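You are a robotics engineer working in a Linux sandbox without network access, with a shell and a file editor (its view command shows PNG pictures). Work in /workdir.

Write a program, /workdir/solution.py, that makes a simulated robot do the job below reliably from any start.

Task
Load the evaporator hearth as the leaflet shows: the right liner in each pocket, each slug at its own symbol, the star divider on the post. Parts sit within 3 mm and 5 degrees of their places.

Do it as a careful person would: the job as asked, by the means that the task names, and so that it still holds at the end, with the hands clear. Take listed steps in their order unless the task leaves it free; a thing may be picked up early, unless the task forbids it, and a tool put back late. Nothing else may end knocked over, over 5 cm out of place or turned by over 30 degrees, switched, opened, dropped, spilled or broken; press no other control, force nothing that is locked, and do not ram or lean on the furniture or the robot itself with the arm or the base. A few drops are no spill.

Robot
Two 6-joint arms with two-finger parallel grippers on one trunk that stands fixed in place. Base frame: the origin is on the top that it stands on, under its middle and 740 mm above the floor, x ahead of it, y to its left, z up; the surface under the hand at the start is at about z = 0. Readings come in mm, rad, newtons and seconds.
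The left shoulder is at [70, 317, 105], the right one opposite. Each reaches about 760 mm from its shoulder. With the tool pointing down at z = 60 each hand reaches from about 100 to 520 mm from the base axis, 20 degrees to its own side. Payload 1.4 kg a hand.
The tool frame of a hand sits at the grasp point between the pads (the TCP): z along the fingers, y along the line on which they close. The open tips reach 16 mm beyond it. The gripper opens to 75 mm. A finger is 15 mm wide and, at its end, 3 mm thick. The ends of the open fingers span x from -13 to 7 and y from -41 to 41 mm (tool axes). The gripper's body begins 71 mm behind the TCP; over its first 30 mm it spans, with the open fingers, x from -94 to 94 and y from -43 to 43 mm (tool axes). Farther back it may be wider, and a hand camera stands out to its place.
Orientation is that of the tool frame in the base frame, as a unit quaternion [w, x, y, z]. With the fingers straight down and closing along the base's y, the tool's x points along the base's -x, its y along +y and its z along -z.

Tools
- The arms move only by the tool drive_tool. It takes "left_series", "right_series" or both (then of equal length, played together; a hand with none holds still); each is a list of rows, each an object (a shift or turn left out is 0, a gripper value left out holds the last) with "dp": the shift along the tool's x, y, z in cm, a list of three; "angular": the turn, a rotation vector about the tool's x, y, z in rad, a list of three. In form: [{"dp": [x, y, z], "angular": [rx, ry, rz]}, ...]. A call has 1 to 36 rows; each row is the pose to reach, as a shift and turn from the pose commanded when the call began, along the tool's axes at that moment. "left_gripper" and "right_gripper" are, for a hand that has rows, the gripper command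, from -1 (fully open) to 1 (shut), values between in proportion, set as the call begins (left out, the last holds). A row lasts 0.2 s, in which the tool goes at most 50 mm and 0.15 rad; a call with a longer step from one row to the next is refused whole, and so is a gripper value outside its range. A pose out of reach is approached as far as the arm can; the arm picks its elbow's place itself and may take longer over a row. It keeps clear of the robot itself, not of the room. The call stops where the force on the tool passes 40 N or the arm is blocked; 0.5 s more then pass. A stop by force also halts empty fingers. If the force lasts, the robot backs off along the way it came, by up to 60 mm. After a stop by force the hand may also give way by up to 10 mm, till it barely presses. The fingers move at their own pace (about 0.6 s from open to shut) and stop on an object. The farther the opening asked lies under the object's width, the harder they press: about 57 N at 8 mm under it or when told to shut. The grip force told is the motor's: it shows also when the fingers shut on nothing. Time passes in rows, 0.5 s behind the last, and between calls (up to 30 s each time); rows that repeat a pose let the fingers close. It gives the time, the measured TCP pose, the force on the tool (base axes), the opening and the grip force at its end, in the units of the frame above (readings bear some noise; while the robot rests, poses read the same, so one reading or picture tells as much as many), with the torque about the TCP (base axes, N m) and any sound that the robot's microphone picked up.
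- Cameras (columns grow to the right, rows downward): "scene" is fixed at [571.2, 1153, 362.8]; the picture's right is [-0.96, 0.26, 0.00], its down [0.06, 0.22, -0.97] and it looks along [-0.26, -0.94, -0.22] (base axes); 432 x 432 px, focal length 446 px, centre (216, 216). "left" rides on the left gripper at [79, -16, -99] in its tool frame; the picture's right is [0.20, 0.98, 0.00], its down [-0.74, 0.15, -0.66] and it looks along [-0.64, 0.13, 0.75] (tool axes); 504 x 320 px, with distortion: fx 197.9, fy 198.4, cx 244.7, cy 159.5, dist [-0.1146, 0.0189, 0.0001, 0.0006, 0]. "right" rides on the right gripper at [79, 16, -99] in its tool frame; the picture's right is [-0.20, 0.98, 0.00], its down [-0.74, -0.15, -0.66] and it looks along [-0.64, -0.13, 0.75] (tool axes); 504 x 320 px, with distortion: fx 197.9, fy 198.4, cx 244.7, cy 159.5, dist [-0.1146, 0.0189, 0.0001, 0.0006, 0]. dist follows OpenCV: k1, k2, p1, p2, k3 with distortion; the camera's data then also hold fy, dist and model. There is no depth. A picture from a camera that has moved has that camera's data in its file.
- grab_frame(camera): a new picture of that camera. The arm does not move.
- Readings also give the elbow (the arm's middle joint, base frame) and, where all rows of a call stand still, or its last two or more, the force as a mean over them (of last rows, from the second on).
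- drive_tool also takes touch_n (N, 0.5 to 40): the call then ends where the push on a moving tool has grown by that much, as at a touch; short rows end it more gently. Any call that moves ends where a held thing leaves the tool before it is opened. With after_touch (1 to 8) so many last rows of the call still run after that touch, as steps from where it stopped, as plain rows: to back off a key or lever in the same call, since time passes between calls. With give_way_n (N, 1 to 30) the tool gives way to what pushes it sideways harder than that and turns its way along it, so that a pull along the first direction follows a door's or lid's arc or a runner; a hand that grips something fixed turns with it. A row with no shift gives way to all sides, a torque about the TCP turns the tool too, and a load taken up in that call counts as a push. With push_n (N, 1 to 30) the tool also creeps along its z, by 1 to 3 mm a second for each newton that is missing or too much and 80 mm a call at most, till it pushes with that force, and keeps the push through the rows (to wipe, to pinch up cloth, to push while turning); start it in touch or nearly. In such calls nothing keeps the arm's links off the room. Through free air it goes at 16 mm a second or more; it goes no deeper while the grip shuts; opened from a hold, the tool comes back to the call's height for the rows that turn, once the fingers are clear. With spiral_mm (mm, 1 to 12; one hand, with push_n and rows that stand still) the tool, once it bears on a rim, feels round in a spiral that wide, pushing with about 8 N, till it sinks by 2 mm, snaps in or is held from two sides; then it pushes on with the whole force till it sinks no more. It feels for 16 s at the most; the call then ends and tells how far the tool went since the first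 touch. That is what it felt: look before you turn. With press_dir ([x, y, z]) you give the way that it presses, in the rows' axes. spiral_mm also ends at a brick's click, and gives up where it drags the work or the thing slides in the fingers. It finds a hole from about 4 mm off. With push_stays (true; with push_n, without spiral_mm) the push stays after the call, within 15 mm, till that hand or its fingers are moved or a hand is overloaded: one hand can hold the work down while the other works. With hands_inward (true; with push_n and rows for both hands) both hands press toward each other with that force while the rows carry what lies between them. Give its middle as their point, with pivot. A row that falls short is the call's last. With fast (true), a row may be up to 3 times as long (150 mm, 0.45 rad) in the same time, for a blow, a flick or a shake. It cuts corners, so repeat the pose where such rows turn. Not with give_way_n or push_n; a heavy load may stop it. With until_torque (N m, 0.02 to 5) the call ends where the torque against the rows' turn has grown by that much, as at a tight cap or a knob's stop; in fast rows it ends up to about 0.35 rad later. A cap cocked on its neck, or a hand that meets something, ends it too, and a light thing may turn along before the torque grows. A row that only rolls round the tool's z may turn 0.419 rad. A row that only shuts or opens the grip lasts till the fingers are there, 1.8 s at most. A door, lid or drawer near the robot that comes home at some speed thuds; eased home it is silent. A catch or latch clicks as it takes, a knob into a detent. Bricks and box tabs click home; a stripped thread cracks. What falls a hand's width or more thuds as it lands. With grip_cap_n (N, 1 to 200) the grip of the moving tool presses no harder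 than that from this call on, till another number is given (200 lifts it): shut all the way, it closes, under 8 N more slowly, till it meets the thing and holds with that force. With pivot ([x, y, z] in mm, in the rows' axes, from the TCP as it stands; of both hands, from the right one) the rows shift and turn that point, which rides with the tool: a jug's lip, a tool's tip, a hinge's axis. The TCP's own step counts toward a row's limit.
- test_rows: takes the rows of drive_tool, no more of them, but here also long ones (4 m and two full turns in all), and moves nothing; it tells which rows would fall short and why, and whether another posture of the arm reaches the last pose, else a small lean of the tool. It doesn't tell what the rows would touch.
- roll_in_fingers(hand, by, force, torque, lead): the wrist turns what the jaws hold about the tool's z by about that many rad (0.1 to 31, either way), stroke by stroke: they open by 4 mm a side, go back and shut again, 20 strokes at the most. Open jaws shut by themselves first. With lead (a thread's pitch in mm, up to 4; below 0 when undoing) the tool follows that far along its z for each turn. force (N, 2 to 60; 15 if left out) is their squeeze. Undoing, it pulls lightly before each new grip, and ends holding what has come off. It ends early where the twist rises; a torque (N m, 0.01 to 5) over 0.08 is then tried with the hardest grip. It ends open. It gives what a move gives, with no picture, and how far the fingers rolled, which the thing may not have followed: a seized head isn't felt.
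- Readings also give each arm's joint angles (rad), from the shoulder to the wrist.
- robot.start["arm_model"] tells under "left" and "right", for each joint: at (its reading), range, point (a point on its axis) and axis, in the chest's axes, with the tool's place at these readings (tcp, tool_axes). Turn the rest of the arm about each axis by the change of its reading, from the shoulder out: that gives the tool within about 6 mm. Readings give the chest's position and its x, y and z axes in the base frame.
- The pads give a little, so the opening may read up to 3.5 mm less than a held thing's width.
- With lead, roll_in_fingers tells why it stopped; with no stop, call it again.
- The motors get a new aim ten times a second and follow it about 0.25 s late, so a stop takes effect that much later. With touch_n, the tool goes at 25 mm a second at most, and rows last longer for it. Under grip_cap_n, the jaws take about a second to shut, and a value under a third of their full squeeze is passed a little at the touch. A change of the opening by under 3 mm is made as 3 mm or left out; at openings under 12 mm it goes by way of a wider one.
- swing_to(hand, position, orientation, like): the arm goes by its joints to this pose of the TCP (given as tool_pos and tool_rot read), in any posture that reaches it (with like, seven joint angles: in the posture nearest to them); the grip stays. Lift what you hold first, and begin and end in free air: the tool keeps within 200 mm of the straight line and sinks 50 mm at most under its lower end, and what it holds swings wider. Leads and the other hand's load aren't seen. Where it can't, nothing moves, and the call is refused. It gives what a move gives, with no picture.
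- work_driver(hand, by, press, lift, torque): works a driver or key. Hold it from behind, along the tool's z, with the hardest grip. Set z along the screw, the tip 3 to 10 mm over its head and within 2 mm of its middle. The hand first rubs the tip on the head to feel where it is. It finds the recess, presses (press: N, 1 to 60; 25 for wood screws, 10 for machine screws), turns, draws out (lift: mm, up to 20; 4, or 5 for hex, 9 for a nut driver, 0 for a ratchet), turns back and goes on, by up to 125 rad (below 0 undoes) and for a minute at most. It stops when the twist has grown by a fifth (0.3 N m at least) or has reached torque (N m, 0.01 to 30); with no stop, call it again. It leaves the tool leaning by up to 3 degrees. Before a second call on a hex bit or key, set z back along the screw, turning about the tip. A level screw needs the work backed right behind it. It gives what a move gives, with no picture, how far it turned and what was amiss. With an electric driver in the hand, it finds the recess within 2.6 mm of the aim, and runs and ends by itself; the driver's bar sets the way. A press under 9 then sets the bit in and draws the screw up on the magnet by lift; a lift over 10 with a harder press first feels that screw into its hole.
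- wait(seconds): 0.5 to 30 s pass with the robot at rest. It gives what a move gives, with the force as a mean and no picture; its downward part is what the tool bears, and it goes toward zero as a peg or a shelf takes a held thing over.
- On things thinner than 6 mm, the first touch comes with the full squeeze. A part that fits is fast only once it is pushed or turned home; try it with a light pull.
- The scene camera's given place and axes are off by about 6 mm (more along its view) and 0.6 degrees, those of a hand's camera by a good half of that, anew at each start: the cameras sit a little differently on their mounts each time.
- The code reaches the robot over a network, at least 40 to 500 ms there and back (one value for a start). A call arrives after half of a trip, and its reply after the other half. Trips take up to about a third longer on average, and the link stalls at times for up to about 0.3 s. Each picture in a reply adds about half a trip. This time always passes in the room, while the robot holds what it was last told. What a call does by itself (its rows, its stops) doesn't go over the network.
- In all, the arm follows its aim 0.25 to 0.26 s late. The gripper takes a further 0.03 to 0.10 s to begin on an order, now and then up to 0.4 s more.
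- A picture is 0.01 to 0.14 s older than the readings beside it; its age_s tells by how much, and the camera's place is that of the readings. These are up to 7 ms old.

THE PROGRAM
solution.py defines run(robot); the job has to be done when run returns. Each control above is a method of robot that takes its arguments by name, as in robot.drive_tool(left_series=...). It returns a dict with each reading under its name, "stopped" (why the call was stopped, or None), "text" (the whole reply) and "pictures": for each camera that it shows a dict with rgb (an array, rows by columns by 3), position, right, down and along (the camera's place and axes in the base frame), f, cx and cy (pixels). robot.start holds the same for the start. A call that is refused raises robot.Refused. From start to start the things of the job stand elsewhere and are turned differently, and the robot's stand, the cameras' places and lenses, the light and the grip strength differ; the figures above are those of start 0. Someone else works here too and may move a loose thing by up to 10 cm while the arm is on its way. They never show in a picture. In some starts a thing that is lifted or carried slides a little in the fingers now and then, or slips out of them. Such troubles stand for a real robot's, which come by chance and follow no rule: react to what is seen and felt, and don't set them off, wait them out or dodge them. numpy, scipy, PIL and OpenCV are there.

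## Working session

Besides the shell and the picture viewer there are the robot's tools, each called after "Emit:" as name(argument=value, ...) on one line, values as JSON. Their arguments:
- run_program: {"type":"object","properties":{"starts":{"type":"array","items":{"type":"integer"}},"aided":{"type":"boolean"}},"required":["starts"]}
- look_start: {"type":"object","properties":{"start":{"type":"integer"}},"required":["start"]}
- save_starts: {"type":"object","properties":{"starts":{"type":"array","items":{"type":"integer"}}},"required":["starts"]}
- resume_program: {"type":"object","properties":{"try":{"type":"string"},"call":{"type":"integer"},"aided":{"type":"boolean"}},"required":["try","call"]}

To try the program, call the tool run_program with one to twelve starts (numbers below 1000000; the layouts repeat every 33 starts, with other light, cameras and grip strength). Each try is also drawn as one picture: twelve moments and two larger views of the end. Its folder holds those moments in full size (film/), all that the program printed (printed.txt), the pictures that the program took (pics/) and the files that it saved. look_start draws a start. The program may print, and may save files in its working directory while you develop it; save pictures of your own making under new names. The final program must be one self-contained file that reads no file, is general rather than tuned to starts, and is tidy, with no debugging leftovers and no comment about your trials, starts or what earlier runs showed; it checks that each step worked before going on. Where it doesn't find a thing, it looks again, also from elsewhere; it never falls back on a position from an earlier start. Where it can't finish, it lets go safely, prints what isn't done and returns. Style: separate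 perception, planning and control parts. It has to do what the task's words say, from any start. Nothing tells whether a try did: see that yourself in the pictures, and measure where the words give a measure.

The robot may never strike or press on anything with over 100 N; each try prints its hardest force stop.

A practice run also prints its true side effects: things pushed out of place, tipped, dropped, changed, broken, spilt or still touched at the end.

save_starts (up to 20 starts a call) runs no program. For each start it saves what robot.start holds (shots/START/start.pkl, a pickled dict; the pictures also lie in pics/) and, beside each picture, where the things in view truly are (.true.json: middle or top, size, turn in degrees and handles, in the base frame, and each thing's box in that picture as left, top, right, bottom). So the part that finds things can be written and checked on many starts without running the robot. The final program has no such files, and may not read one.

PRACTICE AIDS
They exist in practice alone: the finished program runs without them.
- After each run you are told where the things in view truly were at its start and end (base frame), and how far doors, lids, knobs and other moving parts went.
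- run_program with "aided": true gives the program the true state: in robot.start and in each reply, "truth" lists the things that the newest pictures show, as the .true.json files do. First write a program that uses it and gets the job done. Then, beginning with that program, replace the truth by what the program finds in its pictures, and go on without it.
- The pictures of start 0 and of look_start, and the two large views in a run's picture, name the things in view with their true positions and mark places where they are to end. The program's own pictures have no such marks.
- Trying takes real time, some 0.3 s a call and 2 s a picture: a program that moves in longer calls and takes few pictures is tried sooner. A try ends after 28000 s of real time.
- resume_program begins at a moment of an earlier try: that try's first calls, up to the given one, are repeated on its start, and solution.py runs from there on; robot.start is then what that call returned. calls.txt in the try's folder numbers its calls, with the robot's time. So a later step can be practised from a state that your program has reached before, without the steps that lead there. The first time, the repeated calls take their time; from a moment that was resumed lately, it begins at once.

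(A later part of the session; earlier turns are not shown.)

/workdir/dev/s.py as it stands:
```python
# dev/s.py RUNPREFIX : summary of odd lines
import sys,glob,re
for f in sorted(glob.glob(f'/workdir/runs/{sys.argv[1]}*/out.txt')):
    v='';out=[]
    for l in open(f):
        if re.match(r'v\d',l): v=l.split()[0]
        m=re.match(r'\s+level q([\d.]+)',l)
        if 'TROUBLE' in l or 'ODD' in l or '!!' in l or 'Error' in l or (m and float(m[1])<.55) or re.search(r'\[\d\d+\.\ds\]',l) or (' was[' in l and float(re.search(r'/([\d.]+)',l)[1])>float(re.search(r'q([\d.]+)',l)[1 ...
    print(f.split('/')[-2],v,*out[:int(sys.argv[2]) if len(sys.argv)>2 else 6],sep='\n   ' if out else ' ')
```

Emit:
run_program(starts=[288,289,290,291,292,293,294,295,296,303,305,316])

```text
start 288: the program ran to its end; ended at 631 s after 323 calls; force stops 0; side effects: none; picture: runs/030_start288/film.png
truly, at the start (base frame, mm): molybdenum liner middle [543.0, 368.0, 16.0], turned -150.0 degrees; gold slug middle [113.0, 31.0, 16.0], turned -116.0 degrees; graphite liner middle [569.0, 463.0, 16.0], turned -150.0 degrees; titanium slug middle [122.0, 118.0, 16.0], turned -152.0 degrees; alumina liner middle [447.0, 394.0, 16.0], turned -150.0 degrees; germanium slug middle [209.0, 109.0, 16.0], turned -134.0 degrees; graphite liner middle [482.0, 333.0, 16.0], turned -150.0 degrees; aluminium slug middle [74.0, 80.0, 16.0], turned -143.0 degrees; molybdenum liner middle [508.0, 428.0, 16.0], turned -150.0 degrees; copper slug middle [170.0, 157.0, 16.0], turned -161.0 degrees; graphite liner middle [603.0, 402.0, 16.0], turned -150.0 degrees; silica slug middle [161.0, 70.0, 16.0], turned -125.0 degrees; star divider middle [290.0, -98.0, 23.0], turned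 42.0 degrees; liner tray middle [525.0, 398.0, 6.0], turned -150.0 degrees; leaflet middle [616.0, 39.0, 133.0], turned -135.0 degrees; slug tray middle [142.0, 94.0, 6.0], turned -141.0 degrees
truly, at the end (base frame, mm): molybdenum liner middle [331.0, 235.0, 53.0], turned -179.0 degrees; gold slug middle [331.0, 234.0, 57.0], turned -84.0 degrees; graphite liner middle [318.0, 185.0, 53.0], turned 165.0 degrees; titanium slug middle [318.0, 185.0, 57.0], turned -108.0 degrees; alumina liner middle [355.0, 148.0, 53.0], turned 164.0 degrees; germanium slug middle [355.0, 148.0, 57.0], turned -103.0 degrees; graphite liner middle [404.0, 161.0, 53.0], turned -178.0 degrees; aluminium slug middle [404.0, 161.0, 57.0], turned -36.0 degrees; molybdenum liner middle [418.0, 212.0, 53.0], turned -179.0 degrees; copper slug middle [418.0, 212.0, 57.0], turned -69.0 degrees; graphite liner middle [382.0, 249.0, 53.0], turned -164.0 degrees; silica slug middle [382.0, 249.0, 57.0], turned -60.0 degrees; star divider middle [368.0, 198.0, 79.0], turned 105.0 degrees; glove box middle [-60.0, -647.0, 35.0], turned -131.0 degrees
The hearth is loaded.

start 289: the program ran to its end; ended at 579 s after 345 calls; force stops 0; side effects: none; picture: runs/030_start289/film.png
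truly, at the start (base frame, mm): molybdenum liner middle [511.0, 447.0, 16.0], turned -127.0 degrees; gold slug middle [173.0, 79.0, 16.0], turned -78.0 degrees; graphite liner middle [497.0, 545.0, 16.0], turned -127.0 degrees; titanium slug middle [126.0, 153.0, 16.0], turned -114.0 degrees; alumina liner middle [413.0, 433.0, 16.0], turned -127.0 degrees; germanium slug middle [200.0, 200.0, 16.0], turned -96.0 degrees; graphite liner middle [469.0, 391.0, 16.0], turned -127.0 degrees; aluminium slug middle [113.0, 93.0, 16.0], turned -105.0 degrees; molybdenum liner middle [455.0, 489.0, 16.0], turned -127.0 degrees; copper slug middle [140.0, 214.0, 16.0], turned -123.0 degrees; graphite liner middle [553.0, 503.0, 16.0], turned -127.0 degrees; silica slug middle [187.0, 139.0, 16.0], turned -87.0 degrees; star divider middle [277.0, -140.0, 23.0], turned -77.0 degrees; leaflet middle [619.0, 32.0, 133.0], turned -132.0 degrees; liner tray middle [483.0, 468.0, 6.0], turned -127.0 degrees; slug tray middle [156.0, 146.0, 6.0], turned -103.0 degrees
truly, at the end (base frame, mm): molybdenum liner middle [331.0, 235.0, 53.0], turned -159.0 degrees; gold slug middle [330.0, 235.0, 57.0], turned -31.0 degrees; graphite liner middle [318.0, 184.0, 53.0], turned 167.0 degrees; titanium slug middle [318.0, 184.0, 57.0], turned -20.0 degrees; alumina liner middle [354.0, 148.0, 53.0], turned -173.0 degrees; germanium slug middle [354.0, 148.0, 57.0], turned -35.0 degrees; graphite liner middle [404.0, 161.0, 53.0], turned -163.0 degrees; aluminium slug middle [404.0, 161.0, 57.0], turned -44.0 degrees; molybdenum liner middle [418.0, 211.0, 53.0], turned -171.0 degrees; copper slug middle [418.0, 211.0, 57.0], turned -137.0 degrees; graphite liner middle [381.0, 249.0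, 53.0], turned -159.0 degrees; silica slug middle [381.0, 249.0, 57.0], turned -43.0 degrees; star divider middle [368.0, 198.0, 79.0], turned -15.0 degrees; glove box middle [-60.0, -647.0, 35.0], turned -131.0 degrees; slug tray middle [156.0, 146.0, 6.0], turned -103.0 degrees; liner tray middle [483.0, 468.0, 6.0], turned -127.0 degrees
Trouble: the divider stands otherwise than thought
The hearth is loaded.

start 290: the program ran to its end; ended at 649 s after 398 calls; force stops 0; side effects: none; picture: runs/030_start290/film.png
truly, at the start (base frame, mm): molybdenum liner middle [499.0, 301.0, 16.0], turned -133.0 degrees; gold slug middle [184.0, -114.0, 16.0], turned -108.0 degrees; graphite liner middle [495.0, 400.0, 16.0], turned -133.0 degrees; titanium slug middle [181.0, -27.0, 16.0], turned -144.0 degrees; alumina liner middle [400.0, 297.0, 16.0], turned -133.0 degrees; germanium slug middle [268.0, -24.0, 16.0], turned -126.0 degrees; graphite liner middle [451.0, 250.0, 16.0], turned -133.0 degrees; aluminium slug middle [139.0, -72.0, 16.0], turned -135.0 degrees; molybdenum liner middle [447.0, 349.0, 16.0], turned -133.0 degrees; copper slug middle [223.0, 19.0, 16.0], turned -153.0 degrees; graphite liner middle [546.0, 352.0, 16.0], turned -133.0 degrees; silica slug middle [226.0, -69.0, 16.0], turned -117.0 degrees; star divider middle [343.0, -293.0, 23.0], turned -142.0 degrees; liner tray middle [473.0, 325.0, 6.0], turned -133.0 degrees; slug tray middle [204.0, -48.0, 6.0], turned -133.0 degrees; leaflet middle [536.0, -32.0, 133.0], turned -130.0 degrees
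truly, at the end (base frame, mm): molybdenum liner middle [260.0, 164.0, 53.0], turned -174.0 degrees; gold slug middle [261.0, 164.0, 57.0], turned -74.0 degrees; graphite liner middle [246.0, 114.0, 53.0], turned 165.0 degrees; titanium slug middle [246.0, 115.0, 57.0], turned -128.0 degrees; alumina liner middle [284.0, 77.0, 53.0], turned -170.0 degrees; germanium slug middle [284.0, 76.0, 57.0], turned -105.0 degrees; graphite liner middle [334.0, 91.0, 53.0], turned -166.0 degrees; aluminium slug middle [333.0, 91.0, 57.0], turned -101.0 degrees; molybdenum liner middle [347.0, 141.0, 53.0], turned -172.0 degrees; copper slug middle [347.0, 141.0, 57.0], turned -86.0 degrees; graphite liner middle [311.0, 177.0, 53.0], turned -167.0 degrees; silica slug middle [311.0, 177.0, 57.0], turned -83.0 degrees; star divider middle [297.0, 127.0, 79.0], turned -15.0 degrees; glove box middle [-131.0, -718.0, 35.0], turned -131.0 degrees
Trouble: the left camera can't be brought over [755. 669.]
Trouble: the divider isn't where it was
The hearth is loaded.

start 291: the program ran to its end; ended at 623 s after 385 calls; force stops 0; side effects: none; picture: runs/030_start291/film.png
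truly, at the start (base frame, mm): molybdenum liner middle [587.0, 343.0, 16.0], turned -162.0 degrees; gold slug middle [165.0, 51.0, 16.0], turned -110.0 degrees; graphite liner middle [631.0, 432.0, 16.0], turned -162.0 degrees; titanium slug middle [166.0, 139.0, 16.0], turned -146.0 degrees; alumina liner middle [498.0, 387.0, 16.0], turned -162.0 degrees; germanium slug middle [253.0, 139.0, 16.0], turned -128.0 degrees; graphite liner middle [520.0, 321.0, 16.0], turned -162.0 degrees; aluminium slug middle [122.0, 96.0, 16.0], turned -137.0 degrees; molybdenum liner middle [565.0, 409.0, 16.0], turned -162.0 degrees; copper slug middle [210.0, 183.0, 16.0], turned -155.0 degrees; graphite liner middle [653.0, 365.0, 16.0], turned -162.0 degrees; silica slug middle [209.0, 95.0, 16.0], turned -119.0 degrees; star divider middle [206.0, -127.0, 23.0], turned 169.0 degrees; leaflet middle [588.0, 6.0, 133.0], turned -130.0 degrees; slug tray middle [187.0, 117.0, 6.0], turned -135.0 degrees
truly, at the end (base frame, mm): molybdenum liner middle [331.0, 235.0, 53.0], turned -179.0 degrees; gold slug middle [331.0, 235.0, 57.0], turned -53.0 degrees; graphite liner middle [318.0, 184.0, 53.0], turned 150.0 degrees; titanium slug middle [317.0, 185.0, 57.0], turned -104.0 degrees; alumina liner middle [354.0, 148.0, 53.0], turned 164.0 degrees; germanium slug middle [355.0, 148.0, 57.0], turned -56.0 degrees; graphite liner middle [404.0, 161.0, 53.0], turned -180.0 degrees; aluminium slug middle [404.0, 161.0, 57.0], turned -82.0 degrees; molybdenum liner middle [418.0, 212.0, 53.0], turned 164.0 degrees; copper slug middle [418.0, 211.0, 57.0], turned -127.0 degrees; graphite liner middle [381.0, 248.0, 53.0], turned -179.0 degrees; silica slug middle [382.0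, 249.0, 57.0], turned -78.0 degrees; star divider middle [367.0, 198.0, 79.0], turned -135.0 degrees; glove box middle [-60.0, -647.0, 35.0], turned -131.0 degrees
Trouble: the graphite doesn't enter its place
The hearth is loaded.

start 292: the program ran to its end; ended at 574 s after 330 calls; force stops 0; side effects: none; picture: runs/030_start292/film.png
truly, at the start (base frame, mm): molybdenum liner middle [485.0, 430.0, 16.0], turned -111.0 degrees; gold slug middle [202.0, 6.0, 16.0], turned -99.0 degrees; graphite liner middle [446.0, 521.0, 16.0], turned -111.0 degrees; titanium slug middle [186.0, 93.0, 16.0], turned -135.0 degrees; alumina liner middle [394.0, 391.0, 16.0], turned -111.0 degrees; germanium slug middle [273.0, 109.0, 16.0], turned -117.0 degrees; graphite liner middle [460.0, 365.0, 16.0], turned -111.0 degrees; aluminium slug middle [151.0, 42.0, 16.0], turned -126.0 degrees; molybdenum liner middle [420.0, 456.0, 16.0], turned -111.0 degrees; copper slug middle [222.0, 144.0, 16.0], turned -144.0 degrees; graphite liner middle [511.0, 495.0, 16.0], turned -111.0 degrees; silica slug middle [238.0, 58.0, 16.0], turned -108.0 degrees; star divider middle [279.0, -121.0, 23.0], turned 146.0 degrees; liner tray middle [453.0, 443.0, 6.0], turned -111.0 degrees; slug tray middle [212.0, 75.0, 6.0], turned -124.0 degrees; leaflet middle [576.0, 29.0, 133.0], turned -146.0 degrees
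truly, at the end (base frame, mm): molybdenum liner middle [331.0, 235.0, 53.0], turned -142.0 degrees; gold slug middle [331.0, 235.0, 57.0], turned -55.0 degrees; graphite liner middle [318.0, 185.0, 53.0], turned -161.0 degrees; titanium slug middle [318.0, 185.0, 57.0], turned -106.0 degrees; alumina liner middle [354.0, 147.0, 53.0], turned -161.0 degrees; germanium slug middle [353.0, 147.0, 57.0], turned -74.0 degrees; graphite liner middle [405.0, 161.0, 53.0], turned -137.0 degrees; aluminium slug middle [405.0, 161.0, 57.0], turned -82.0 degrees; molybdenum liner middle [418.0, 211.0, 53.0], turned -139.0 degrees; copper slug middle [418.0, 212.0, 57.0], turned -116.0 degrees; graphite liner middle [381.0, 248.0, 53.0], turned -141.0 degrees; silica slug middle [381.0, 248.0, 57.0], turned -64.0 degrees; star divider middle [367.0, 198.0, 79.0], turned 165.0 degrees; glove box middle [-60.0, -647.0, 35.0], turned -131.0 degrees; liner tray middle [453.0, 443.0, 6.0], turned -111.0 degrees
The hearth is loaded.

start 293: the program ran to its end; ended at 544 s after 334 calls; force stops 0; side effects: none; picture: runs/030_start293/film.png
truly, at the start (base frame, mm): molybdenum liner middle [516.0, 421.0, 16.0], turned -172.0 degrees; gold slug middle [159.0, 46.0, 16.0], turned -96.0 degrees; graphite liner middle [575.0, 501.0, 16.0], turned -172.0 degrees; titanium slug middle [137.0, 131.0, 16.0], turned -132.0 degrees; alumina liner middle [436.0, 480.0, 16.0], turned -172.0 degrees; germanium slug middle [222.0, 152.0, 16.0], turned -114.0 degrees; graphite liner middle [446.0, 411.0, 16.0], turned -172.0 degrees; aluminium slug middle [106.0, 77.0, 16.0], turned -123.0 degrees; molybdenum liner middle [505.0, 490.0, 16.0], turned -172.0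 degrees; copper slug middle [169.0, 184.0, 16.0], turned -141.0 degrees; graphite liner middle [585.0, 431.0, 16.0], turned -172.0 degrees; silica slug middle [191.0, 99.0, 16.0], turned -105.0 degrees; star divider middle [284.0, -107.0, 23.0], turned -73.0 degrees; leaflet middle [625.0, 26.0, 133.0], turned -135.0 degrees; liner tray middle [510.0, 456.0, 6.0], turned -172.0 degrees; slug tray middle [164.0, 115.0, 6.0], turned -121.0 degrees
truly, at the end (base frame, mm): molybdenum liner middle [418.0, 211.0, 53.0], turned 162.0 degrees; gold slug middle [331.0, 235.0, 57.0], turned -33.0 degrees; graphite liner middle [382.0, 248.0, 53.0], turned 162.0 degrees; titanium slug middle [318.0, 185.0, 57.0], turned -88.0 degrees; alumina liner middle [354.0, 148.0, 53.0], turned 133.0 degrees; germanium slug middle [354.0, 148.0, 57.0], turned -99.0 degrees; graphite liner middle [405.0, 161.0, 53.0], turned 144.0 degrees; aluminium slug middle [405.0, 161.0, 57.0], turned 17.0 degrees; molybdenum liner middle [331.0, 235.0, 53.0], turned 145.0 degrees; copper slug middle [418.0, 211.0, 57.0], turned -52.0 degrees; graphite liner middle [317.0, 185.0, 53.0], turned 143.0 degrees; silica slug middle [382.0, 248.0, 57.0], turned -60.0 degrees; star divider middle [368.0, 198.0, 79.0], turned -15.0 degrees; glove box middle [-60.0, -647.0, 35.0], turned -131.0 degrees
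The hearth is loaded.

start 294: the program ran to its end; ended at 801 s after 388 calls; force stops 0; side effects: none; picture: runs/030_start294/film.png
truly, at the start (base frame, mm): molybdenum liner middle [588.0, 347.0, 16.0], turned -159.0 degrees; gold slug middle [220.0, -54.0, 16.0], turned -111.0 degrees; graphite liner middle [628.0, 437.0, 16.0], turned -159.0 degrees; titanium slug middle [221.0, 34.0, 16.0], turned -147.0 degrees; alumina liner middle [497.0, 387.0, 16.0], turned -159.0 degrees; germanium slug middle [309.0, 33.0, 16.0], turned -129.0 degrees; graphite liner middle [523.0, 321.0, 16.0], turned -159.0 degrees; aluminium slug middle [177.0, -9.0, 16.0], turned -138.0 degrees; molybdenum liner middle [563.0, 412.0, 16.0], turned -159.0 degrees; copper slug middle [266.0, 77.0, 16.0], turned -156.0 degrees; graphite liner middle [653.0, 372.0, 16.0], turned -159.0 degrees; silica slug middle [264.0, -10.0, 16.0], turned -120.0 degrees; star divider middle [309.0, -188.0, 23.0], turned 46.0 degrees; slug tray middle [243.0, 12.0, 6.0], turned -136.0 degrees; leaflet middle [617.0, 30.0, 133.0], turned -140.0 degrees; liner tray middle [575.0, 379.0, 6.0], turned -159.0 degrees
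truly, at the end (base frame, mm): molybdenum liner middle [331.0, 235.0, 53.0], turned -171.0 degrees; gold slug middle [331.0, 235.0, 57.0], turned -64.0 degrees; graphite liner middle [318.0, 185.0, 53.0], turned 166.0 degrees; titanium slug middle [318.0, 184.0, 57.0], turned -116.0 degrees; alumina liner middle [354.0, 148.0, 53.0], turned 169.0 degrees; germanium slug middle [354.0, 148.0, 57.0], turned -113.0 degrees; graphite liner middle [404.0, 161.0, 53.0], turned 167.0 degrees; aluminium slug middle [404.0, 161.0, 57.0], turned -85.0 degrees; molybdenum liner middle [418.0, 212.0, 53.0], turned 170.0 degrees; copper slug middle [418.0, 212.0, 57.0], turned -130.0 degrees; graphite liner middle [381.0, 248.0, 53.0], turned -172.0 degrees; silica slug middle [382.0, 248.0, 57.0], turned -74.0 degrees; star divider middle [368.0, 198.0, 79.0], turned 165.0 degrees; glove box middle [-60.0, -647.0, 35.0], turned -131.0 degrees
Trouble: the alumina isn't where it was
The hearth is loaded.

start 295: the program ran to its end; ended at 550 s after 333 calls; force stops 0; side effects: none; picture: runs/030_start295/film.png
truly, at the start (base frame, mm): molybdenum liner middle [520.0, 393.0, 16.0], turned -124.0 degrees; gold slug middle [175.0, 12.0, 16.0], turned -117.0 degrees; graphite liner middle [501.0, 490.0, 16.0], turned -124.0 degrees; titanium slug middle [186.0, 99.0, 16.0], turned -153.0 degrees; alumina liner middle [423.0, 373.0, 16.0], turned -124.0 degrees; germanium slug middle [273.0, 89.0, 16.0], turned -135.0 degrees; graphite liner middle [481.0, 335.0, 16.0], turned -124.0 degrees; aluminium slug middle [137.0, 61.0, 16.0], turned -144.0 degrees; molybdenum liner middle [462.0, 432.0, 16.0], turned -124.0 degrees; copper slug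 middle [234.0, 138.0, 16.0], turned -162.0 degrees; graphite liner middle [559.0, 451.0, 16.0], turned -124.0 degrees; silica slug middle [224.0, 51.0, 16.0], turned -126.0 degrees; star divider middle [248.0, -193.0, 23.0], turned 37.0 degrees; liner tray middle [491.0, 412.0, 6.0], turned -124.0 degrees; leaflet middle [538.0, 70.0, 133.0], turned -139.0 degrees; slug tray middle [205.0, 75.0, 6.0], turned -142.0 degrees
truly, at the end (base frame, mm): molybdenum liner middle [331.0, 235.0, 53.0], turned -155.0 degrees; gold slug middle [331.0, 234.0, 57.0], turned -59.0 degrees; graphite liner middle [318.0, 184.0, 53.0], turned -167.0 degrees; titanium slug middle [318.0, 184.0, 57.0], turned -127.0 degrees; alumina liner middle [354.0, 147.0, 53.0], turned -168.0 degrees; germanium slug middle [355.0, 147.0, 57.0], turned -122.0 degrees; graphite liner middle [404.0, 161.0, 53.0], turned -157.0 degrees; aluminium slug middle [404.0, 161.0, 57.0], turned -101.0 degrees; molybdenum liner middle [418.0, 211.0, 53.0], turned -156.0 degrees; copper slug middle [418.0, 211.0, 57.0], turned -134.0 degrees; graphite liner middle [381.0, 248.0, 53.0], turned -157.0 degrees; silica slug middle [381.0, 248.0, 57.0], turned -83.0 degrees; star divider middle [368.0, 198.0, 79.0], turned 105.0 degrees; glove box middle [-60.0, -647.0, 35.0], turned -131.0 degrees
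The hearth is loaded.

start 296: the program ran to its end; ended at 594 s after 340 calls; force stops 0; side effects: none; picture: runs/030_start296/film.png
truly, at the start (base frame, mm): molybdenum liner middle [467.0, 412.0, 16.0], turned -170.0 degrees; gold slug middle [114.0, 52.0, 16.0], turned -144.0 degrees; graphite liner middle [524.0, 493.0, 16.0], turned -170.0 degrees; titanium slug middle [163.0, 124.0, 16.0], turned -180.0 degrees; alumina liner middle [386.0, 469.0, 16.0], turned -170.0 degrees; germanium slug middle [236.0, 76.0, 16.0], turned -162.0 degrees; graphite liner middle [398.0, 400.0, 16.0], turned -170.0 degrees; aluminium slug middle [102.0, 112.0, 16.0], turned -171.0 degrees; molybdenum liner middle [455.0, 481.0, 16.0], turned -170.0 degrees; copper slug middle [224.0, 137.0, 16.0], turned 171.0 degrees; graphite liner middle [536.0, 424.0, 16.0], turned -170.0 degrees; silica slug middle [175.0, 64.0, 16.0], turned -153.0 degrees; star divider middle [233.0, -120.0, 23.0], turned -131.0 degrees; leaflet middle [560.0, 61.0, 133.0], turned -129.0 degrees; liner tray middle [461.0, 446.0, 6.0], turned -170.0 degrees; slug tray middle [169.0, 94.0, 6.0], turned -169.0 degrees
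truly, at the end (base frame, mm): molybdenum liner middle [418.0, 211.0, 53.0], turned 162.0 degrees; gold slug middle [332.0, 234.0, 57.0], turned -97.0 degrees; graphite liner middle [381.0, 248.0, 53.0], turned 166.0 degrees; titanium slug middle [318.0, 185.0, 57.0], turned -148.0 degrees; alumina liner middle [354.0, 147.0, 53.0], turned 135.0 degrees; germanium slug middle [354.0, 148.0, 57.0], turned -129.0 degrees; graphite liner middle [404.0, 161.0, 53.0], turned 144.0 degrees; aluminium slug middle [405.0, 161.0, 57.0], turned -110.0 degrees; molybdenum liner middle [331.0, 235.0, 53.0], turned 148.0 degrees; copper slug middle [418.0, 211.0, 57.0], turned -159.0 degrees; graphite liner middle [318.0, 185.0, 53.0], turned 147.0 degrees; silica slug middle [382.0, 248.0, 57.0], turned -99.0 degrees; star divider middle [368.0, 198.0, 79.0], turned -75.0 degrees; glove box middle [-60.0, -647.0, 35.0], turned -131.0 degrees; liner tray middle [461.0, 446.0, 6.0], turned -170.0 degrees
The hearth is loaded.

start 303: the program ran to its end; ended at 790 s after 383 calls; force stops 0; side effects: none; picture: runs/030_start303/film.png
truly, at the start (base frame, mm): molybdenum liner middle [262.0, 481.0, 16.0], turned -80.0 degrees; gold slug middle [164.0, -36.0, 16.0], turned -75.0 degrees; graphite liner middle [181.0, 537.0, 16.0], turned -80.0 degrees; titanium slug middle [114.0, 36.0, 16.0], turned -111.0 degrees; alumina liner middle [206.0, 400.0, 16.0], turned -80.0 degrees; graphite liner middle [274.0, 412.0, 16.0], turned -80.0 degrees; aluminium slug middle [103.0, -25.0, 16.0], turned -102.0 degrees; molybdenum liner middle [193.0, 468.0, 16.0], turned -80.0 degrees; copper slug middle [124.0, 97.0, 16.0], turned -120.0 degrees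; graphite liner middle [250.0, 550.0, 16.0], turned -80.0 degrees; silica slug middle [175.0, 25.0, 16.0], turned -84.0 degrees; star divider middle [385.0, -154.0, 23.0], turned 14.0 degrees; leaflet middle [542.0, 243.0, 133.0], turned -86.0 degrees; liner tray middle [228.0, 475.0, 6.0], turned -80.0 degrees; slug tray middle [144.0, 31.0, 6.0], turned -100.0 degrees; glove box middle [565.0, -650.0, 35.0], turned -86.0 degrees
truly, at the end (base frame, mm): molybdenum liner middle [218.0, 250.0, 53.0], turned 177.0 degrees; gold slug middle [218.0, 250.0, 57.0], turned -57.0 degrees; graphite liner middle [244.0, 205.0, 53.0], turned -164.0 degrees; titanium slug middle [244.0, 205.0, 57.0], turned -94.0 degrees; alumina liner middle [296.0, 205.0, 53.0], turned -108.0 degrees; germanium slug middle [296.0, 206.0, 57.0], turned -59.0 degrees; graphite liner middle [322.0, 250.0, 53.0], turned -125.0 degrees; aluminium slug middle [321.0, 250.0, 57.0], turned 54.0 degrees; molybdenum liner middle [296.0, 295.0, 53.0], turned -144.0 degrees; copper slug middle [296.0, 295.0, 57.0], turned -43.0 degrees; graphite liner middle [244.0, 295.0, 53.0], turned 155.0 degrees; silica slug middle [244.0, 295.0, 57.0], turned 7.0 degrees; star divider middle [270.0, 250.0, 79.0], turned 150.0 degrees; liner tray middle [228.0, 474.0, 6.0], turned -80.0 degrees
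Trouble: the left arm was stopped: stopped in row 5 (left hand): the held thing left the tool; the commanded pose is now the measured one
The hearth is loaded.

start 305: the program ran to its end; ended at 652 s after 389 calls; force stops 0; side effects: none; picture: runs/030_start305/film.png
truly, at the start (base frame, mm): molybdenum liner middle [555.0, 269.0, 16.0], turned -133.0 degrees; gold slug middle [129.0, -136.0, 16.0], turned -119.0 degrees; graphite liner middle [551.0, 368.0, 16.0], turned -133.0 degrees; titanium slug middle [142.0, -50.0, 16.0], turned -155.0 degrees; alumina liner middle [456.0, 265.0, 16.0], turned -133.0 degrees; germanium slug middle [229.0, -63.0, 16.0], turned -137.0 degrees; graphite liner middle [508.0, 217.0, 16.0], turned -133.0 degrees; aluminium slug middle [92.0, -86.0, 16.0], turned -146.0 degrees; molybdenum liner middle [504.0, 316.0, 16.0], turned -133.0 degrees; copper slug middle [192.0, -13.0, 16.0], turned -164.0 degrees; graphite liner middle [603.0, 320.0, 16.0], turned -133.0 degrees; silica slug middle [179.0, -100.0, 16.0], turned -128.0 degrees; star divider middle [306.0, -243.0, 23.0], turned -159.0 degrees; liner tray middle [530.0, 292.0, 6.0], turned -133.0 degrees; slug tray middle [161.0, -75.0, 6.0], turned -144.0 degrees; leaflet middle [570.0, -57.0, 133.0], turned -135.0 degrees
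truly, at the end (base frame, mm): molybdenum liner middle [260.0, 164.0, 53.0], turned -164.0 degrees; gold slug middle [260.0, 164.0, 57.0], turned -119.0 degrees; graphite liner middle [246.0, 114.0, 53.0], turned -175.0 degrees; titanium slug middle [246.0, 114.0, 57.0], turned -128.0 degrees; alumina liner middle [284.0, 77.0, 53.0], turned -179.0 degrees; germanium slug middle [284.0, 77.0, 57.0], turned -123.0 degrees; graphite liner middle [334.0, 91.0, 53.0], turned -167.0 degrees; aluminium slug middle [334.0, 91.0, 57.0], turned -103.0 degrees; molybdenum liner middle [347.0, 141.0, 53.0], turned -163.0 degrees; copper slug middle [347.0, 141.0, 57.0], turned -119.0 degrees; graphite liner middle [310.0, 178.0, 53.0], turned -164.0 degrees; silica slug middle [310.0, 178.0, 57.0], turned -86.0 degrees; star divider middle [297.0, 128.0, 79.0], turned -75.0 degrees; glove box middle [-131.0, -718.0, 35.0], turned -131.0 degrees
The hearth is loaded.

start 316: the program ran to its end; ended at 690 s after 381 calls; force stops 0; side effects: none; picture: runs/030_start316/film.png
truly, at the start (base frame, mm): molybdenum liner middle [314.0, 546.0, 16.0], turned -87.0 degrees; gold slug middle [181.0, 5.0, 16.0], turned -91.0 degrees; graphite liner middle [241.0, 613.0, 16.0], turned -87.0 degrees; titanium slug middle [152.0, 88.0, 16.0], turned -127.0 degrees; alumina liner middle [247.0, 473.0, 16.0], turned -87.0 degrees; germanium slug middle [235.0, 117.0, 16.0], turned -109.0 degrees; graphite liner middle [317.0, 476.0, 16.0], turned -87.0 degrees; aluminium slug middle [125.0, 32.0, 16.0], turned -118.0 degrees; molybdenum liner middle [244.0, 543.0, 16.0], turned -87.0 degrees; copper slug middle [179.0, 144.0, 16.0], turned -136.0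 degrees; graphite liner middle [310.0, 616.0, 16.0], turned -87.0 degrees; silica slug middle [208.0, 61.0, 16.0], turned -100.0 degrees; star divider middle [479.0, -32.0, 23.0], turned -70.0 degrees; liner tray middle [279.0, 544.0, 6.0], turned -87.0 degrees; glove box middle [515.0, -600.0, 35.0], turned -86.0 degrees; leaflet middle [498.0, 337.0, 133.0], turned -92.0 degrees
truly, at the end (base frame, mm): molybdenum liner middle [168.0, 299.0, 53.0], turned 179.0 degrees; gold slug middle [168.0, 299.0, 57.0], turned 68.0 degrees; graphite liner middle [194.0, 255.0, 53.0], turned 147.0 degrees; titanium slug middle [193.0, 254.0, 57.0], turned -27.0 degrees; alumina liner middle [246.0, 254.0, 53.0], turned -120.0 degrees; germanium slug middle [246.0, 254.0, 57.0], turned -39.0 degrees; graphite liner middle [272.0, 300.0, 53.0], turned -120.0 degrees; aluminium slug middle [272.0, 300.0, 57.0], turned -63.0 degrees; molybdenum liner middle [246.0, 346.0, 53.0], turned -118.0 degrees; copper slug middle [246.0, 346.0, 57.0], turned -65.0 degrees; graphite liner middle [194.0, 345.0, 53.0], turned -65.0 degrees; silica slug middle [194.0, 345.0, 57.0], turned 32.0 degrees; star divider middle [220.0, 300.0, 79.0], turned -91.0 degrees; liner tray middle [279.0, 544.0, 6.0], turned -87.0 degrees
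Trouble: the left arm was stopped: stopped in row 10 (left hand): the held thing left the tool; the commanded pose is now the measured one
Trouble: the left arm has no free way
The hearth is loaded.
```

```bash
cd /workdir && python3 dev/s.py 030 8; cp -r src src_v30
```

```text
030_start288
   v96
   v33 fix_held q0.41/0.47/0.51 top[ 5. -1.1 4.6] was[ 5.4 -1.1 7.3] rot[-0. 0. -0.]
030_start289
   v100
   v45 stock [('SiO2', 187, 132), ('Al', 113, 86), ('Cu', 141, 205), ('Au', 174, 70), ('Ti', 126, 145), ('slug', 201, 192)] ODD
   v46 stock [('SiO2', 187, 130), ('Al', 111, 84), ('Cu', 139, 205), ('Au', 172, 70), ('Ti', 124, 144), ('slug', 200, 191)] ODD
   v73 fix_held q0.30/0.50/0.52 top[-4. 0.2 11.5] was[-4.4 0.3 7.1] rot[-0. 0. -0.]
   v93 TROUBLE the divider stands otherwise than thought
   v93 TROUBLE the left arm can't reach along a straight line
   v93 TROUBLE the left arm can't reach along a straight line
   v93 TROUBLE the left arm can't reach along a straight line
030_start290
   v108
   v88 TROUBLE the left camera can't be brought over [755. 669.]
   v92 level q0.20 s0.61 None
   v92 TROUBLE the divider isn't where it was
030_start291
   v104
   v14 TROUBLE the graphite doesn't enter its place
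   v101 fix_held q0.17/0.57/0.57 top[-0.7 0.5 2.9] was[-1.5 0.4 0.9] rot[-0.2 -0.5 -2.7]
030_start292
   v99
   v92 level q0.00 s0.00 None
030_start293 v96
030_start294
   v105
   v12 fix_held q0.52/0.63/0.63 top[-6.2 0.3 12.7] was[-5.3 0.3 13.9] rot[ 0. -0. 0.]
   v23 TROUBLE the alumina isn't where it was
   v23 TROUBLE the left arm can't reach along a straight line
   v23 TROUBLE the left arm can't reach along a straight line
   v23 TROUBLE the left arm can't reach along a straight line
   v102 fix_held q0.23/0.53/0.53 top[-1. 0.3 7.1] was[-1.2 0.3 2.5] rot[ 0.2 -0.2 -1.8] [1.2s]
030_start295 v98
030_start296
   v98
   v59 fix_held q0.32/0.63/0.63 top[ 0.3 -0.3 10.3] was[-0.1 -0.3 6.8] rot[-0. 0. -0.]
030_start303
   v108
   v12 fix_held q0.52/0.58/0.58 top[-0.3 -0. 9. ] was[-0.4 -0. 7.5] rot[-0. -0. -0.]
   v18 TROUBLE the left arm was stopped: stopped in row 5 (left hand): the held thing left the tool; the commanded pose is now the measured one
   v18 !! 162.9 [269. 521.2 120.5] 0.0 ["left joints allow a turn about the tool's z of: [1.92, -2.269]", 'stopped in row 5 (left hand): the held thing left the tool; the commanded pose is now the measured o
   v25 fix_held q0.27/0.43/0.44 top[ 0.3 0. 11.3] was[-0.1 0. 6.8] rot[0. 0. 0.]
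030_start305 v104
030_start316
   v110
   v1 stock [('graphite', 308, 620), ('graphite', 238, 622), ('graphite', 304, 480), ('molybdenum', 236, 552), ('molybdenum', 306, 550), ('liner', 235, 483)] ODD
   v65 TROUBLE the left arm was stopped: stopped in row 10 (left hand): the held thing left the tool; the commanded pose is now the measured one
   v65 !! 411.8 [235. 84.9 122.4] 0.0 ["left joints allow a turn about the tool's z of: [2.443, -1.745]", 'stopped in row 10 (left hand): the held thing left the tool; the commanded pose is now the measured 
   v100 TROUBLE the left arm has no free way
   v100 TROUBLE the left arm can't reach along a straight line
   v100 TROUBLE the left arm can't reach along a straight line
   v100 TROUBLE the left arm can't reach along a straight line
```

View /workdir/runs/030_start316/film.png

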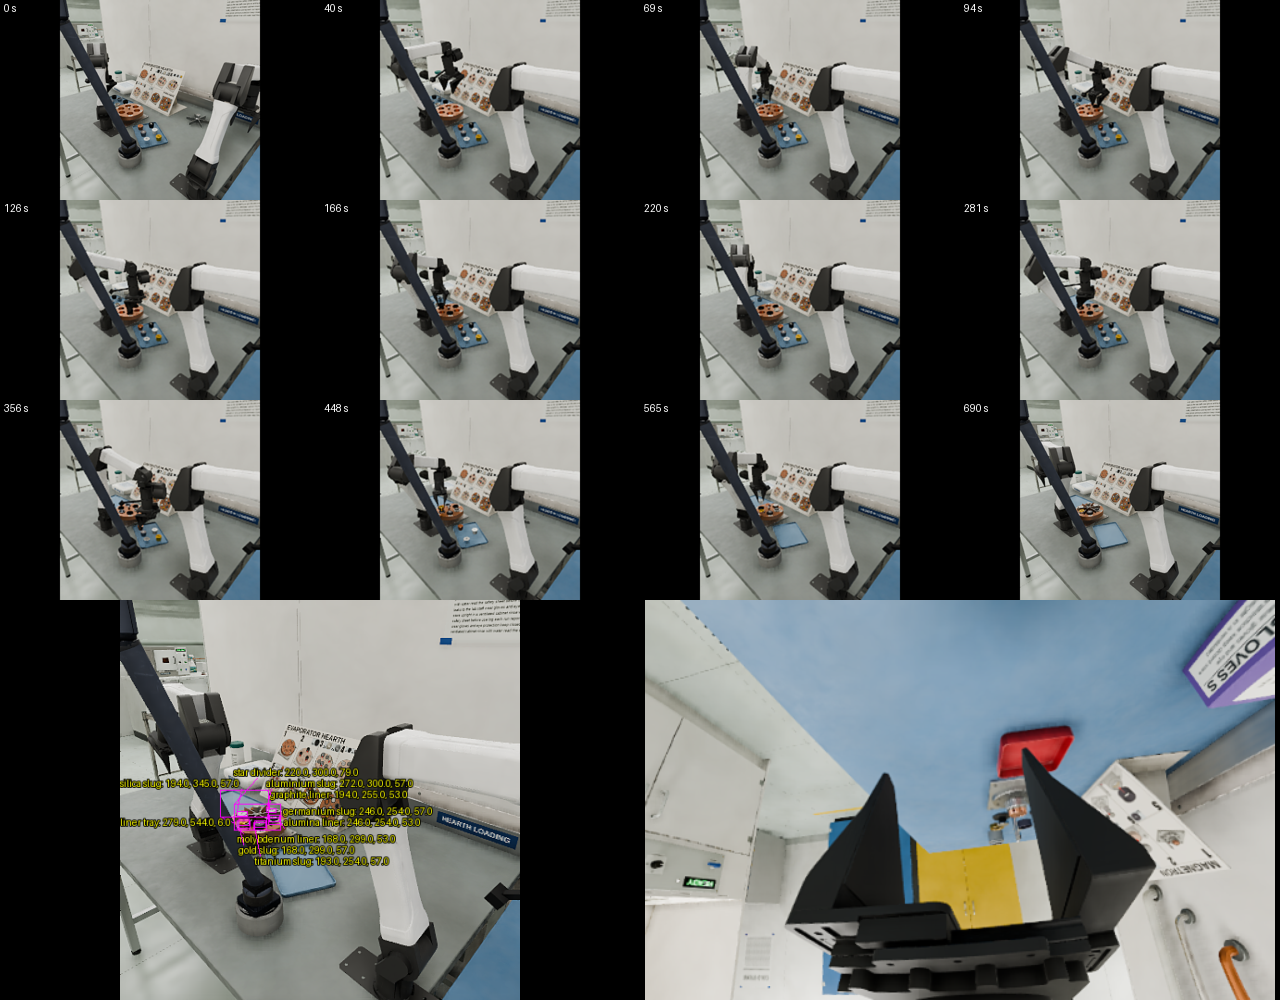

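```bash
cd /workdir && cat src/00_head.py src/40_arm.py
```

```text
"""Loads the evaporator hearth: six liners, six slugs and the star divider.

The arm's readings are only good to some millimetres and degrees, so every pick and every
placement is steered by the hand's camera, which sees fingers, part and target in one picture.
Lengths are in mm, angles in rad, poses are 4 x 4 matrices in the base frame.

Perception fits the outlines of the known things to pictures. Planning keeps what is known of the
bench and chooses views, grasps and paths. Control moves the arms, checks each step and recovers
parts that were moved or have slipped.
"""

import contextlib
import copy
import functools
import itertools
from collections import Counter, defaultdict
from dataclasses import dataclass, field, replace

import cv2
import numpy as np
from scipy.spatial.transform import Rotation

# ======================================================================================
# The job and its things
# ======================================================================================

SYMBOLS = ("Au", "Ti", "Ge", "Al", "Cu", "SiO2")  # anticlockwise round the hearth
LINERS = ("graphite", "alumina", "molybdenum")
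LEAFLET_STEPS = (  # (part, its place), in the leaflet's order
    ("graphite", "Al"), ("graphite", "Ti"), ("graphite", "SiO2"),
    ("alumina", "Ge"), ("molybdenum", "Cu"), ("molybdenum", "Au"),
    ("Ge", "Ge"), ("Ti", "Ti"), ("Au", "Au"),
    ("Al", "Al"), ("Cu", "Cu"), ("SiO2", "SiO2"),
    ("divider", "post"),
)

HEARTH_RADIUS, HEARTH_TOP, PLINTH_WIDTH, PLINTH_TOP = 88.0, 56.0, 200.0, 12.0
POCKET_RING, POCKET_RADIUS, POCKET_FLOOR = 52.0, 18.5, 41.0
LABEL_INNER, LABEL_OUTER, LABEL_WIDTH = 74.5, 86.5, 24.0
POST_RADIUS, POST_TOP = 7.5, 72.0
WALL_DISTANCE = 438.0  # from the hearth's middle to the wall behind the bench
TRAY_SIZES = {"liner": (230.0, 160.0), "slug": (200.0, 140.0)}
TRAY_FLOOR, TRAY_RIM = 4.0, 12.0
LINER_BORE = 15.6
BLADE_REACH, BLADE_HEIGHT, BLADE_THICKNESS = 70.7, 18.0, 2.8
HUB_RADIUS, KNOB_RADIUS = 13.0, 10.0
LEAFLET_WIDTH, LEAFLET_DEPTH, LEAFLET_HEIGHT, LEAFLET_LEAN = 420.0, 193.0, 265.0, 0.47


@dataclass(frozen=True)
class Shape:
    """A kind of part. Its frame sits at the middle of its foot."""

    name: str
    radius: float  # where it is gripped
    height: float
    profile: tuple  # (radius, height) from the foot up
    seat: float  # height of its foot in the loaded hearth
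    mouth: float  # height that its foot has to clear on the way there
    bite: float  # how far the fingertips reach below its top
    steepest: float  # the most that the hand may lean to it when seating it


LINER = Shape("liner", 19.0, 23.0, ((14.0, 0.0), (19.0, 16.0), (19.0, 23.0)),
              seat=POCKET_FLOOR, mouth=HEARTH_TOP, bite=8.0, steepest=0.68)
SLUG = Shape("slug", 15.0, 24.0, ((10.8, 0.0), (14.8, 16.0), (14.8, 23.0), (13.8, 24.0)),
             seat=POCKET_FLOOR + 4.0, mouth=POCKET_FLOOR + LINER.height, bite=8.0, steepest=0.58)
DIVIDER = Shape("star", 12.0, 46.0, ((HUB_RADIUS, 0.0), (12.0, 46.0)),
                seat=HEARTH_TOP, mouth=POST_TOP, bite=13.0, steepest=0.42)


def shape_of(kind):
    return LINER if kind in (*LINERS, "liner") else SLUG if kind in (*SYMBOLS, "slug") else DIVIDER


class Trouble(Exception):
    """A step did not work."""


# ======================================================================================
# Geometry
# ======================================================================================

UP = np.array([0.0, 0.0, 1.0])
SIXTH = np.pi / 3


def turn(vector):
    return cv2.Rodrigues(np.asarray(vector, float))[0]


def turn_z(angle):
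    return turn(angle * UP)


def turn_vector(axes):
    return Rotation.from_matrix(axes).as_rotvec()


def frame(axes, origin):
    pose = np.eye(4)
    pose[:3, :3], pose[:3, 3] = axes, origin
    return pose


def standing(place, yaw=0.0, height=0.0):
    """The pose of an upright thing."""
    return frame(turn_z(yaw), [place[0], place[1], height])


def shifted(pose, shift):
    return frame(pose[:3, :3], pose[:3, 3] + shift)


def inverse(pose):
    return frame(pose[:3, :3].T, -pose[:3, :3].T @ pose[:3, 3])


def carry(pose, points):
    return np.asarray(points) @ pose[:3, :3].T + pose[:3, 3]


def unit(vectors):
    return vectors / (np.linalg.norm(vectors, axis=-1, keepdims=True) + 1e-12)


def direction(angle):
    return np.stack([np.cos(angle), np.sin(angle)], -1)


def wrap(angle, period=2 * np.pi):
    return (angle + period / 2) % period - period / 2


def yaw_of(pose):
    return np.arctan2(pose[1, 0] - pose[0, 1], pose[0, 0] + pose[1, 1])


def tilt_of(pose):
    return np.arccos(np.clip(pose[2, 2], -1.0, 1.0))


def upright(pose):
    return tilt_of(pose) < 0.2


def stands(pose):
    """Whether a part stands upright on the bench or in a tray."""
    return upright(pose) and pose[2, 3] < TRAY_RIM


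def apart(one, other):
    """The distance between two poses, seen from above."""
    return np.linalg.norm(one[:2, 3] - other[:2, 3])


def grid(reach, step, first=(1.0, 0.0, 0.0), second=(0.0, 1.0, 0.0)):
    """Shifts that fill a square spanned by two directions."""
    steps = np.arange(-round(reach / step), round(reach / step) + 1) * step
    return np.array(list(itertools.product(steps, steps))) @ np.array([first, second])


def best_of(scored):
    """Of tuples that begin with a score, the one with the highest."""
    return max(scored, key=lambda entry: entry[0])


def ranked(scored):
    """Tuples that begin with a score, the highest first."""
    return sorted(scored, key=lambda entry: -entry[0])


def at_height(places, height):
    return np.c_[places, np.full(len(places), height)]


def pocket_place(symbol):
    """The middle of a pocket in the hearth's frame."""
    return POCKET_RING * direction(SYMBOLS.index(symbol) * SIXTH)


def seat_pose(kind, place):
    """The pose of a loaded part in the hearth's frame."""
    return standing(pocket_place(place) if place in SYMBOLS else (0, 0), SIXTH / 2, shape_of(kind).seat)


# ======================================================================================
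# Control: one arm
# ======================================================================================

FRICTION = np.radians([0.39, 1.05, 0.69, 0.45, 0.55, 0.47])  # how far each joint stops short of its aim
FRICTION_GROWTH = np.radians([0.03, 0.31, -0.08, -0.06, 0.0, 0.0])  # for each 100 mm of reach beyond 300
DROOP = np.radians([0.03, 0.2, 0.15, 0.06, 0.0, 0.0])
MEMORY = np.array([0.54, 0.61, 0.9, 0.9, 0.3, 0.45])  # share of an unusual lag that lasts into a short move onward
SLACK = np.array([0.69, 0.17, -0.1, -0.3, 0.3, 0.0])  # share of the friction that a short move back doesn't meet
SLUGGISHNESS = np.array([0.0, 0.0, 0.0, 0.8, 0.5, 0.5])  # rows by which the wrist trails the other joints
LONGEST_ROW, FAST, SLOW, CREEP = 42.0, 32.0, 6.0, 1.5  # mm a row


def stride(start, end):
    """The length of a step between two poses, with a turn counted as the robot's limits count it."""
    step = inverse(start) @ end
    return max(np.linalg.norm(step[:3, 3]), 320 * np.linalg.norm(turn_vector(step[:3, :3])))


@dataclass
class Lesson:
    """What a picture has shown of the readings' error."""

    read: np.ndarray  # the tool's pose as it was read then
    lean: np.ndarray  # turn from the read to the true tool, in the axes of the arm's plane
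    rise: float  # the true tool's height over the read one
    doubt: np.ndarray  # of the rise and of the lean's level parts

    def distance(self, pose):
        """The error changes less with the tool's height than with its place over the bench."""
        return stride(self.read, shifted(pose, 0.6 * (self.read[2, 3] - pose[2, 3]) * UP))


class Arm:
    """Moves one arm, making up for its joints' friction and for the error of its readings."""

    def __init__(self, robot, hand):
        self.robot, self.hand, self.side = robot, hand, 1 if hand == "left" else -1
        self.chain = Chain(robot.start["arm_model"][hand], np.array(robot.start["chest position"]))
        self.reply = robot.start
        self.aim = self.joints  # the joint angles last commanded
        self.lessons = []
        self.lesson = Lesson(self.read_pose, np.zeros(3), 0.0, FULL_DOUBT)  # the one in use
        self.mount = nominal_mount(self.side)
        self.balance = np.ones(3)
        self.load = None  # the part in the fingers, with its pose in the tool frame
        self.neighbour = None  # balls that cover the other arm where it parks

    def reading(self, name):
        return np.array(self.reply[f"{self.hand}_{name}"], float)

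    @property
    def joints(self):
        return self.reading("joint angles")[JOINTS]

    @property
    def opening(self):
        return float(self.reading("opening"))

    @property
    def read_pose(self):
        return frame(Rotation.from_quat(np.roll(self.reading("tool_rot"), -1)).as_matrix(), self.reading("tool_pos"))

    def lean_at(self, pose):
        return turn(turn_z(self.chain.bearing(pose[:3, 3])) @ self.lesson.lean)

    def as_true(self, read):
        return frame(self.lean_at(read) @ read[:3, :3], read[:3, 3] + self.lesson.rise * UP)

    def as_read(self, pose):
        return frame(self.lean_at(pose).T @ pose[:3, :3], pose[:3, 3] - self.lesson.rise * UP)

    @property
    def pose(self):
        """Where the tool is believed to be."""
        return self.as_true(self.read_pose)

    @property
    def doubt(self):
        """The farther the tool is from where a lesson was learnt, the less that lesson tells."""
        growth = (self.lesson.distance(self.read_pose) + 10) * np.array([0.03, 1e-4, 1e-4])
        return np.minimum(np.hypot(self.lesson.doubt, growth), FULL_DOUBT)

    def believe(self, thought, pose, doubt):
        """Takes on the height and attitude that a picture has shown the tool to have, not those thought."""
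        read = self.as_read(thought)
        lean = turn_z(-self.chain.bearing(read[:3, 3])) @ turn_vector(pose[:3, :3] @ read[:3, :3].T)
        self.lesson = Lesson(read, lean, pose[2, 3] - read[2, 3], doubt)
        self.lessons.append(self.lesson)

    def recall(self, pose):
        """Takes up the lesson that was learnt nearest to a pose."""
        self.lesson = min(self.lessons, key=lambda lesson: lesson.distance(pose), default=self.lesson)

    def joints_for(self, pose):
        return self.chain.solve(self.as_read(pose))

    def picture(self):
        return self.robot.grab_frame(camera=self.hand)["pictures"][self.hand]

    def view(self, picture=None, read=None):
        """A new picture, or an earlier one with the pose read then, with the hand masked out."""
        tool = self.pose if read is None else self.as_true(read)
        view = View(picture or self.picture(), tool @ self.mount, self.balance)
        hide_hand(view, tool, self.side, self.opening)
        return view

    def calibrate(self, pictures):
        """Learns the camera's place and colour cast from pictures taken with open fingers."""
        mounts = [find_mount(picture, self.side, FULL_OPENING) for picture in pictures]
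        mounts = [mount for mount in mounts if mount is not None]
        if not mounts:
            raise Trouble(f"the {self.hand} camera doesn't show its fingers")
        self.mount = min(mounts, key=lambda mount: np.abs(np.array(mounts) - mount).sum())
        self.balance = find_balance(pictures)

    def call(self, control, **arguments):
        try:
            self.reply = getattr(self.robot, control)(**arguments)
        except self.robot.Refused as refusal:
            raise Trouble(f"the {self.hand} arm refused a move: {refusal}") from refusal
        if self.reply["stopped"]:
            self.aim = self.joints
            raise Trouble(f"the {self.hand} arm was stopped: {self.reply['stopped']}")

    def reset(self, joints):
        """Commands a nearby posture outright, not as a step, so that the aim is known exactly."""
        joints = np.clip(joints, self.chain.low + 0.03, self.chain.high - 0.03)
        pose = self.chain.pose(joints)
        quaternion = np.roll(Rotation.from_matrix(pose[:3, :3]).as_quat(), 1)
        self.call("swing_to", hand=self.hand, position=pose[:3, 3].tolist(), orientation=quaternion.tolist(),
                  like=np.insert(joints, 2, 0.0).tolist())
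        self.aim = joints

    def send(self, aims, **options):
        """Drives through a list of joint angles, one for each row, or more rows where a step is too long for one."""
        stops = [self.aim]
        for aim in aims:
            count = 1 + int(stride(self.chain.pose(stops[-1]), self.chain.pose(aim)) / LONGEST_ROW)
            stops.extend(np.linspace(stops[-1], aim, count + 1)[1:])
        for first in range(1, len(stops), 36):
            batch = stops[first:first + 36]
            start = inverse(self.chain.pose(self.aim))
            steps = [start @ self.chain.pose(aim) for aim in batch]
            rows = [{"dp": (step[:3, 3] / 10).tolist(), "angular": turn_vector(step[:3, :3]).tolist()}
                    for step in steps]
            self.call("drive_tool", **{f"{self.hand}_series": rows}, **options)
            self.aim = batch[-1]
            if "out of reach" in self.reply["text"]:
                reached = np.argmin([stride(self.read_pose, self.chain.pose(stop)) for stop in stops])
                self.reset(stops[max(reached - 2, 0)])
                raise Trouble(f"the {self.hand} arm is at the end of its reach")

    def lead_for(self, lead, move, joints):
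        """How far the aim has to be ahead of the joints at the end of a move that began with a given lead."""
        reach = self.chain.distance(self.chain.links(joints)[1][3])
        sliding = np.sign(move) * (FRICTION + FRICTION_GROWTH * (reach / 100 - 3)) - DROOP
        starting = np.where(lead * move > 0, MEMORY * (lead - sliding), -SLACK * sliding)
        return np.where(np.abs(move) > 1e-6, sliding + starting * np.exp(-np.abs(move) / 0.016), lead)

    def follow(self, waypoints, pace, rest=3):
        """Moves the joints through waypoints, easing in and out, with each aim ahead by the joint's friction."""
        corners = np.array([self.joints, *waypoints])
        fine = np.vstack([corners[:1], *(np.linspace(a, b, 7)[1:] for a, b in zip(corners, corners[1:]))])
        poses = [self.chain.pose(joints) for joints in fine]
        way = np.cumsum([0.0, *map(stride, poses, poses[1:])])
        count = int(np.ceil(way[-1] / pace)) + 2
        speed = np.minimum(np.minimum(np.arange(1, count + 1), np.arange(count, 0, -1)), 3.0)
        marks = np.r_[0.0, np.cumsum(speed)] / speed.sum() * way[-1]
        track = np.stack([np.interp(marks, way, column) for column in fine.T], axis=1)
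        lead = first_lead = self.aim - self.joints
        move = np.zeros(6)  # of each joint since it last turned back
        aims = []
        for last, here, coming in zip(track, track[1:], [*track[2:], track[-1]]):
            back = move * (here - last) < 0
            first_lead, move = np.where(back, lead, first_lead), np.where(back, 0.0, move) + here - last
            wanted = self.lead_for(first_lead, move, here)
            lead = wanted if way[-1] < 40 or pace <= SLOW else lead + np.clip(wanted - lead, -0.012, 0.012)
            aim = here + lead + SLUGGISHNESS * (coming - here)
            aims.append(np.clip(aim, self.chain.low + 0.01, self.chain.high - 0.01))
        self.send(aims + aims[-1:] * rest)

    def nudge(self, goal):
        """Moves the tool toward a nearby pose; joints that would barely turn are left alone."""
        change = self.chain.step(self.joints, self.read_pose, self.as_read(goal))
        self.follow([self.joints + change * (np.abs(change) > 0.0008)], SLOW, rest=1)

    def settle(self, goal, tolerance):
        """Corrects the joints until the readings put the tool at a nearby pose."""
        for _ in range(4):
            miss = inverse(self.pose) @ goal
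            if np.linalg.norm(miss[:3, 3]) < tolerance and np.linalg.norm(turn_vector(miss[:3, :3])) < 0.02:
                break
            self.nudge(goal)

    def line(self, goal, pace, rest=3):
        """Moves the tool straight to a pose."""
        start = self.pose
        swing = turn_vector(goal[:3, :3] @ start[:3, :3].T)
        shift = goal[:3, 3] - start[:3, 3]
        shares = np.linspace(0, 1, 2 + int(np.linalg.norm(shift) / 20))[1:]
        waypoints = [self.joints_for(frame(turn(s * swing) @ start[:3, :3], start[:3, 3] + s * shift)) for s in shares]
        if any(joints is None for joints in waypoints):
            raise Trouble(f"the {self.hand} arm can't reach along a straight line")
        self.follow(waypoints, pace, rest)

    def holds(self, shape, anyhow=False):
        """Whether the opening fits a part's width, or also its height."""
        width = 2 * shape.radius
        return (min(shape.height, width) if anyhow else width) - 5 < self.opening < width + 2

    def grip(self, opening, rows=3, **options):
        options[f"{self.hand}_gripper"] = float(np.clip(1 - 2 * opening / FULL_OPENING, -1, 1))
        self.send([self.aim] * rows, **options)
```

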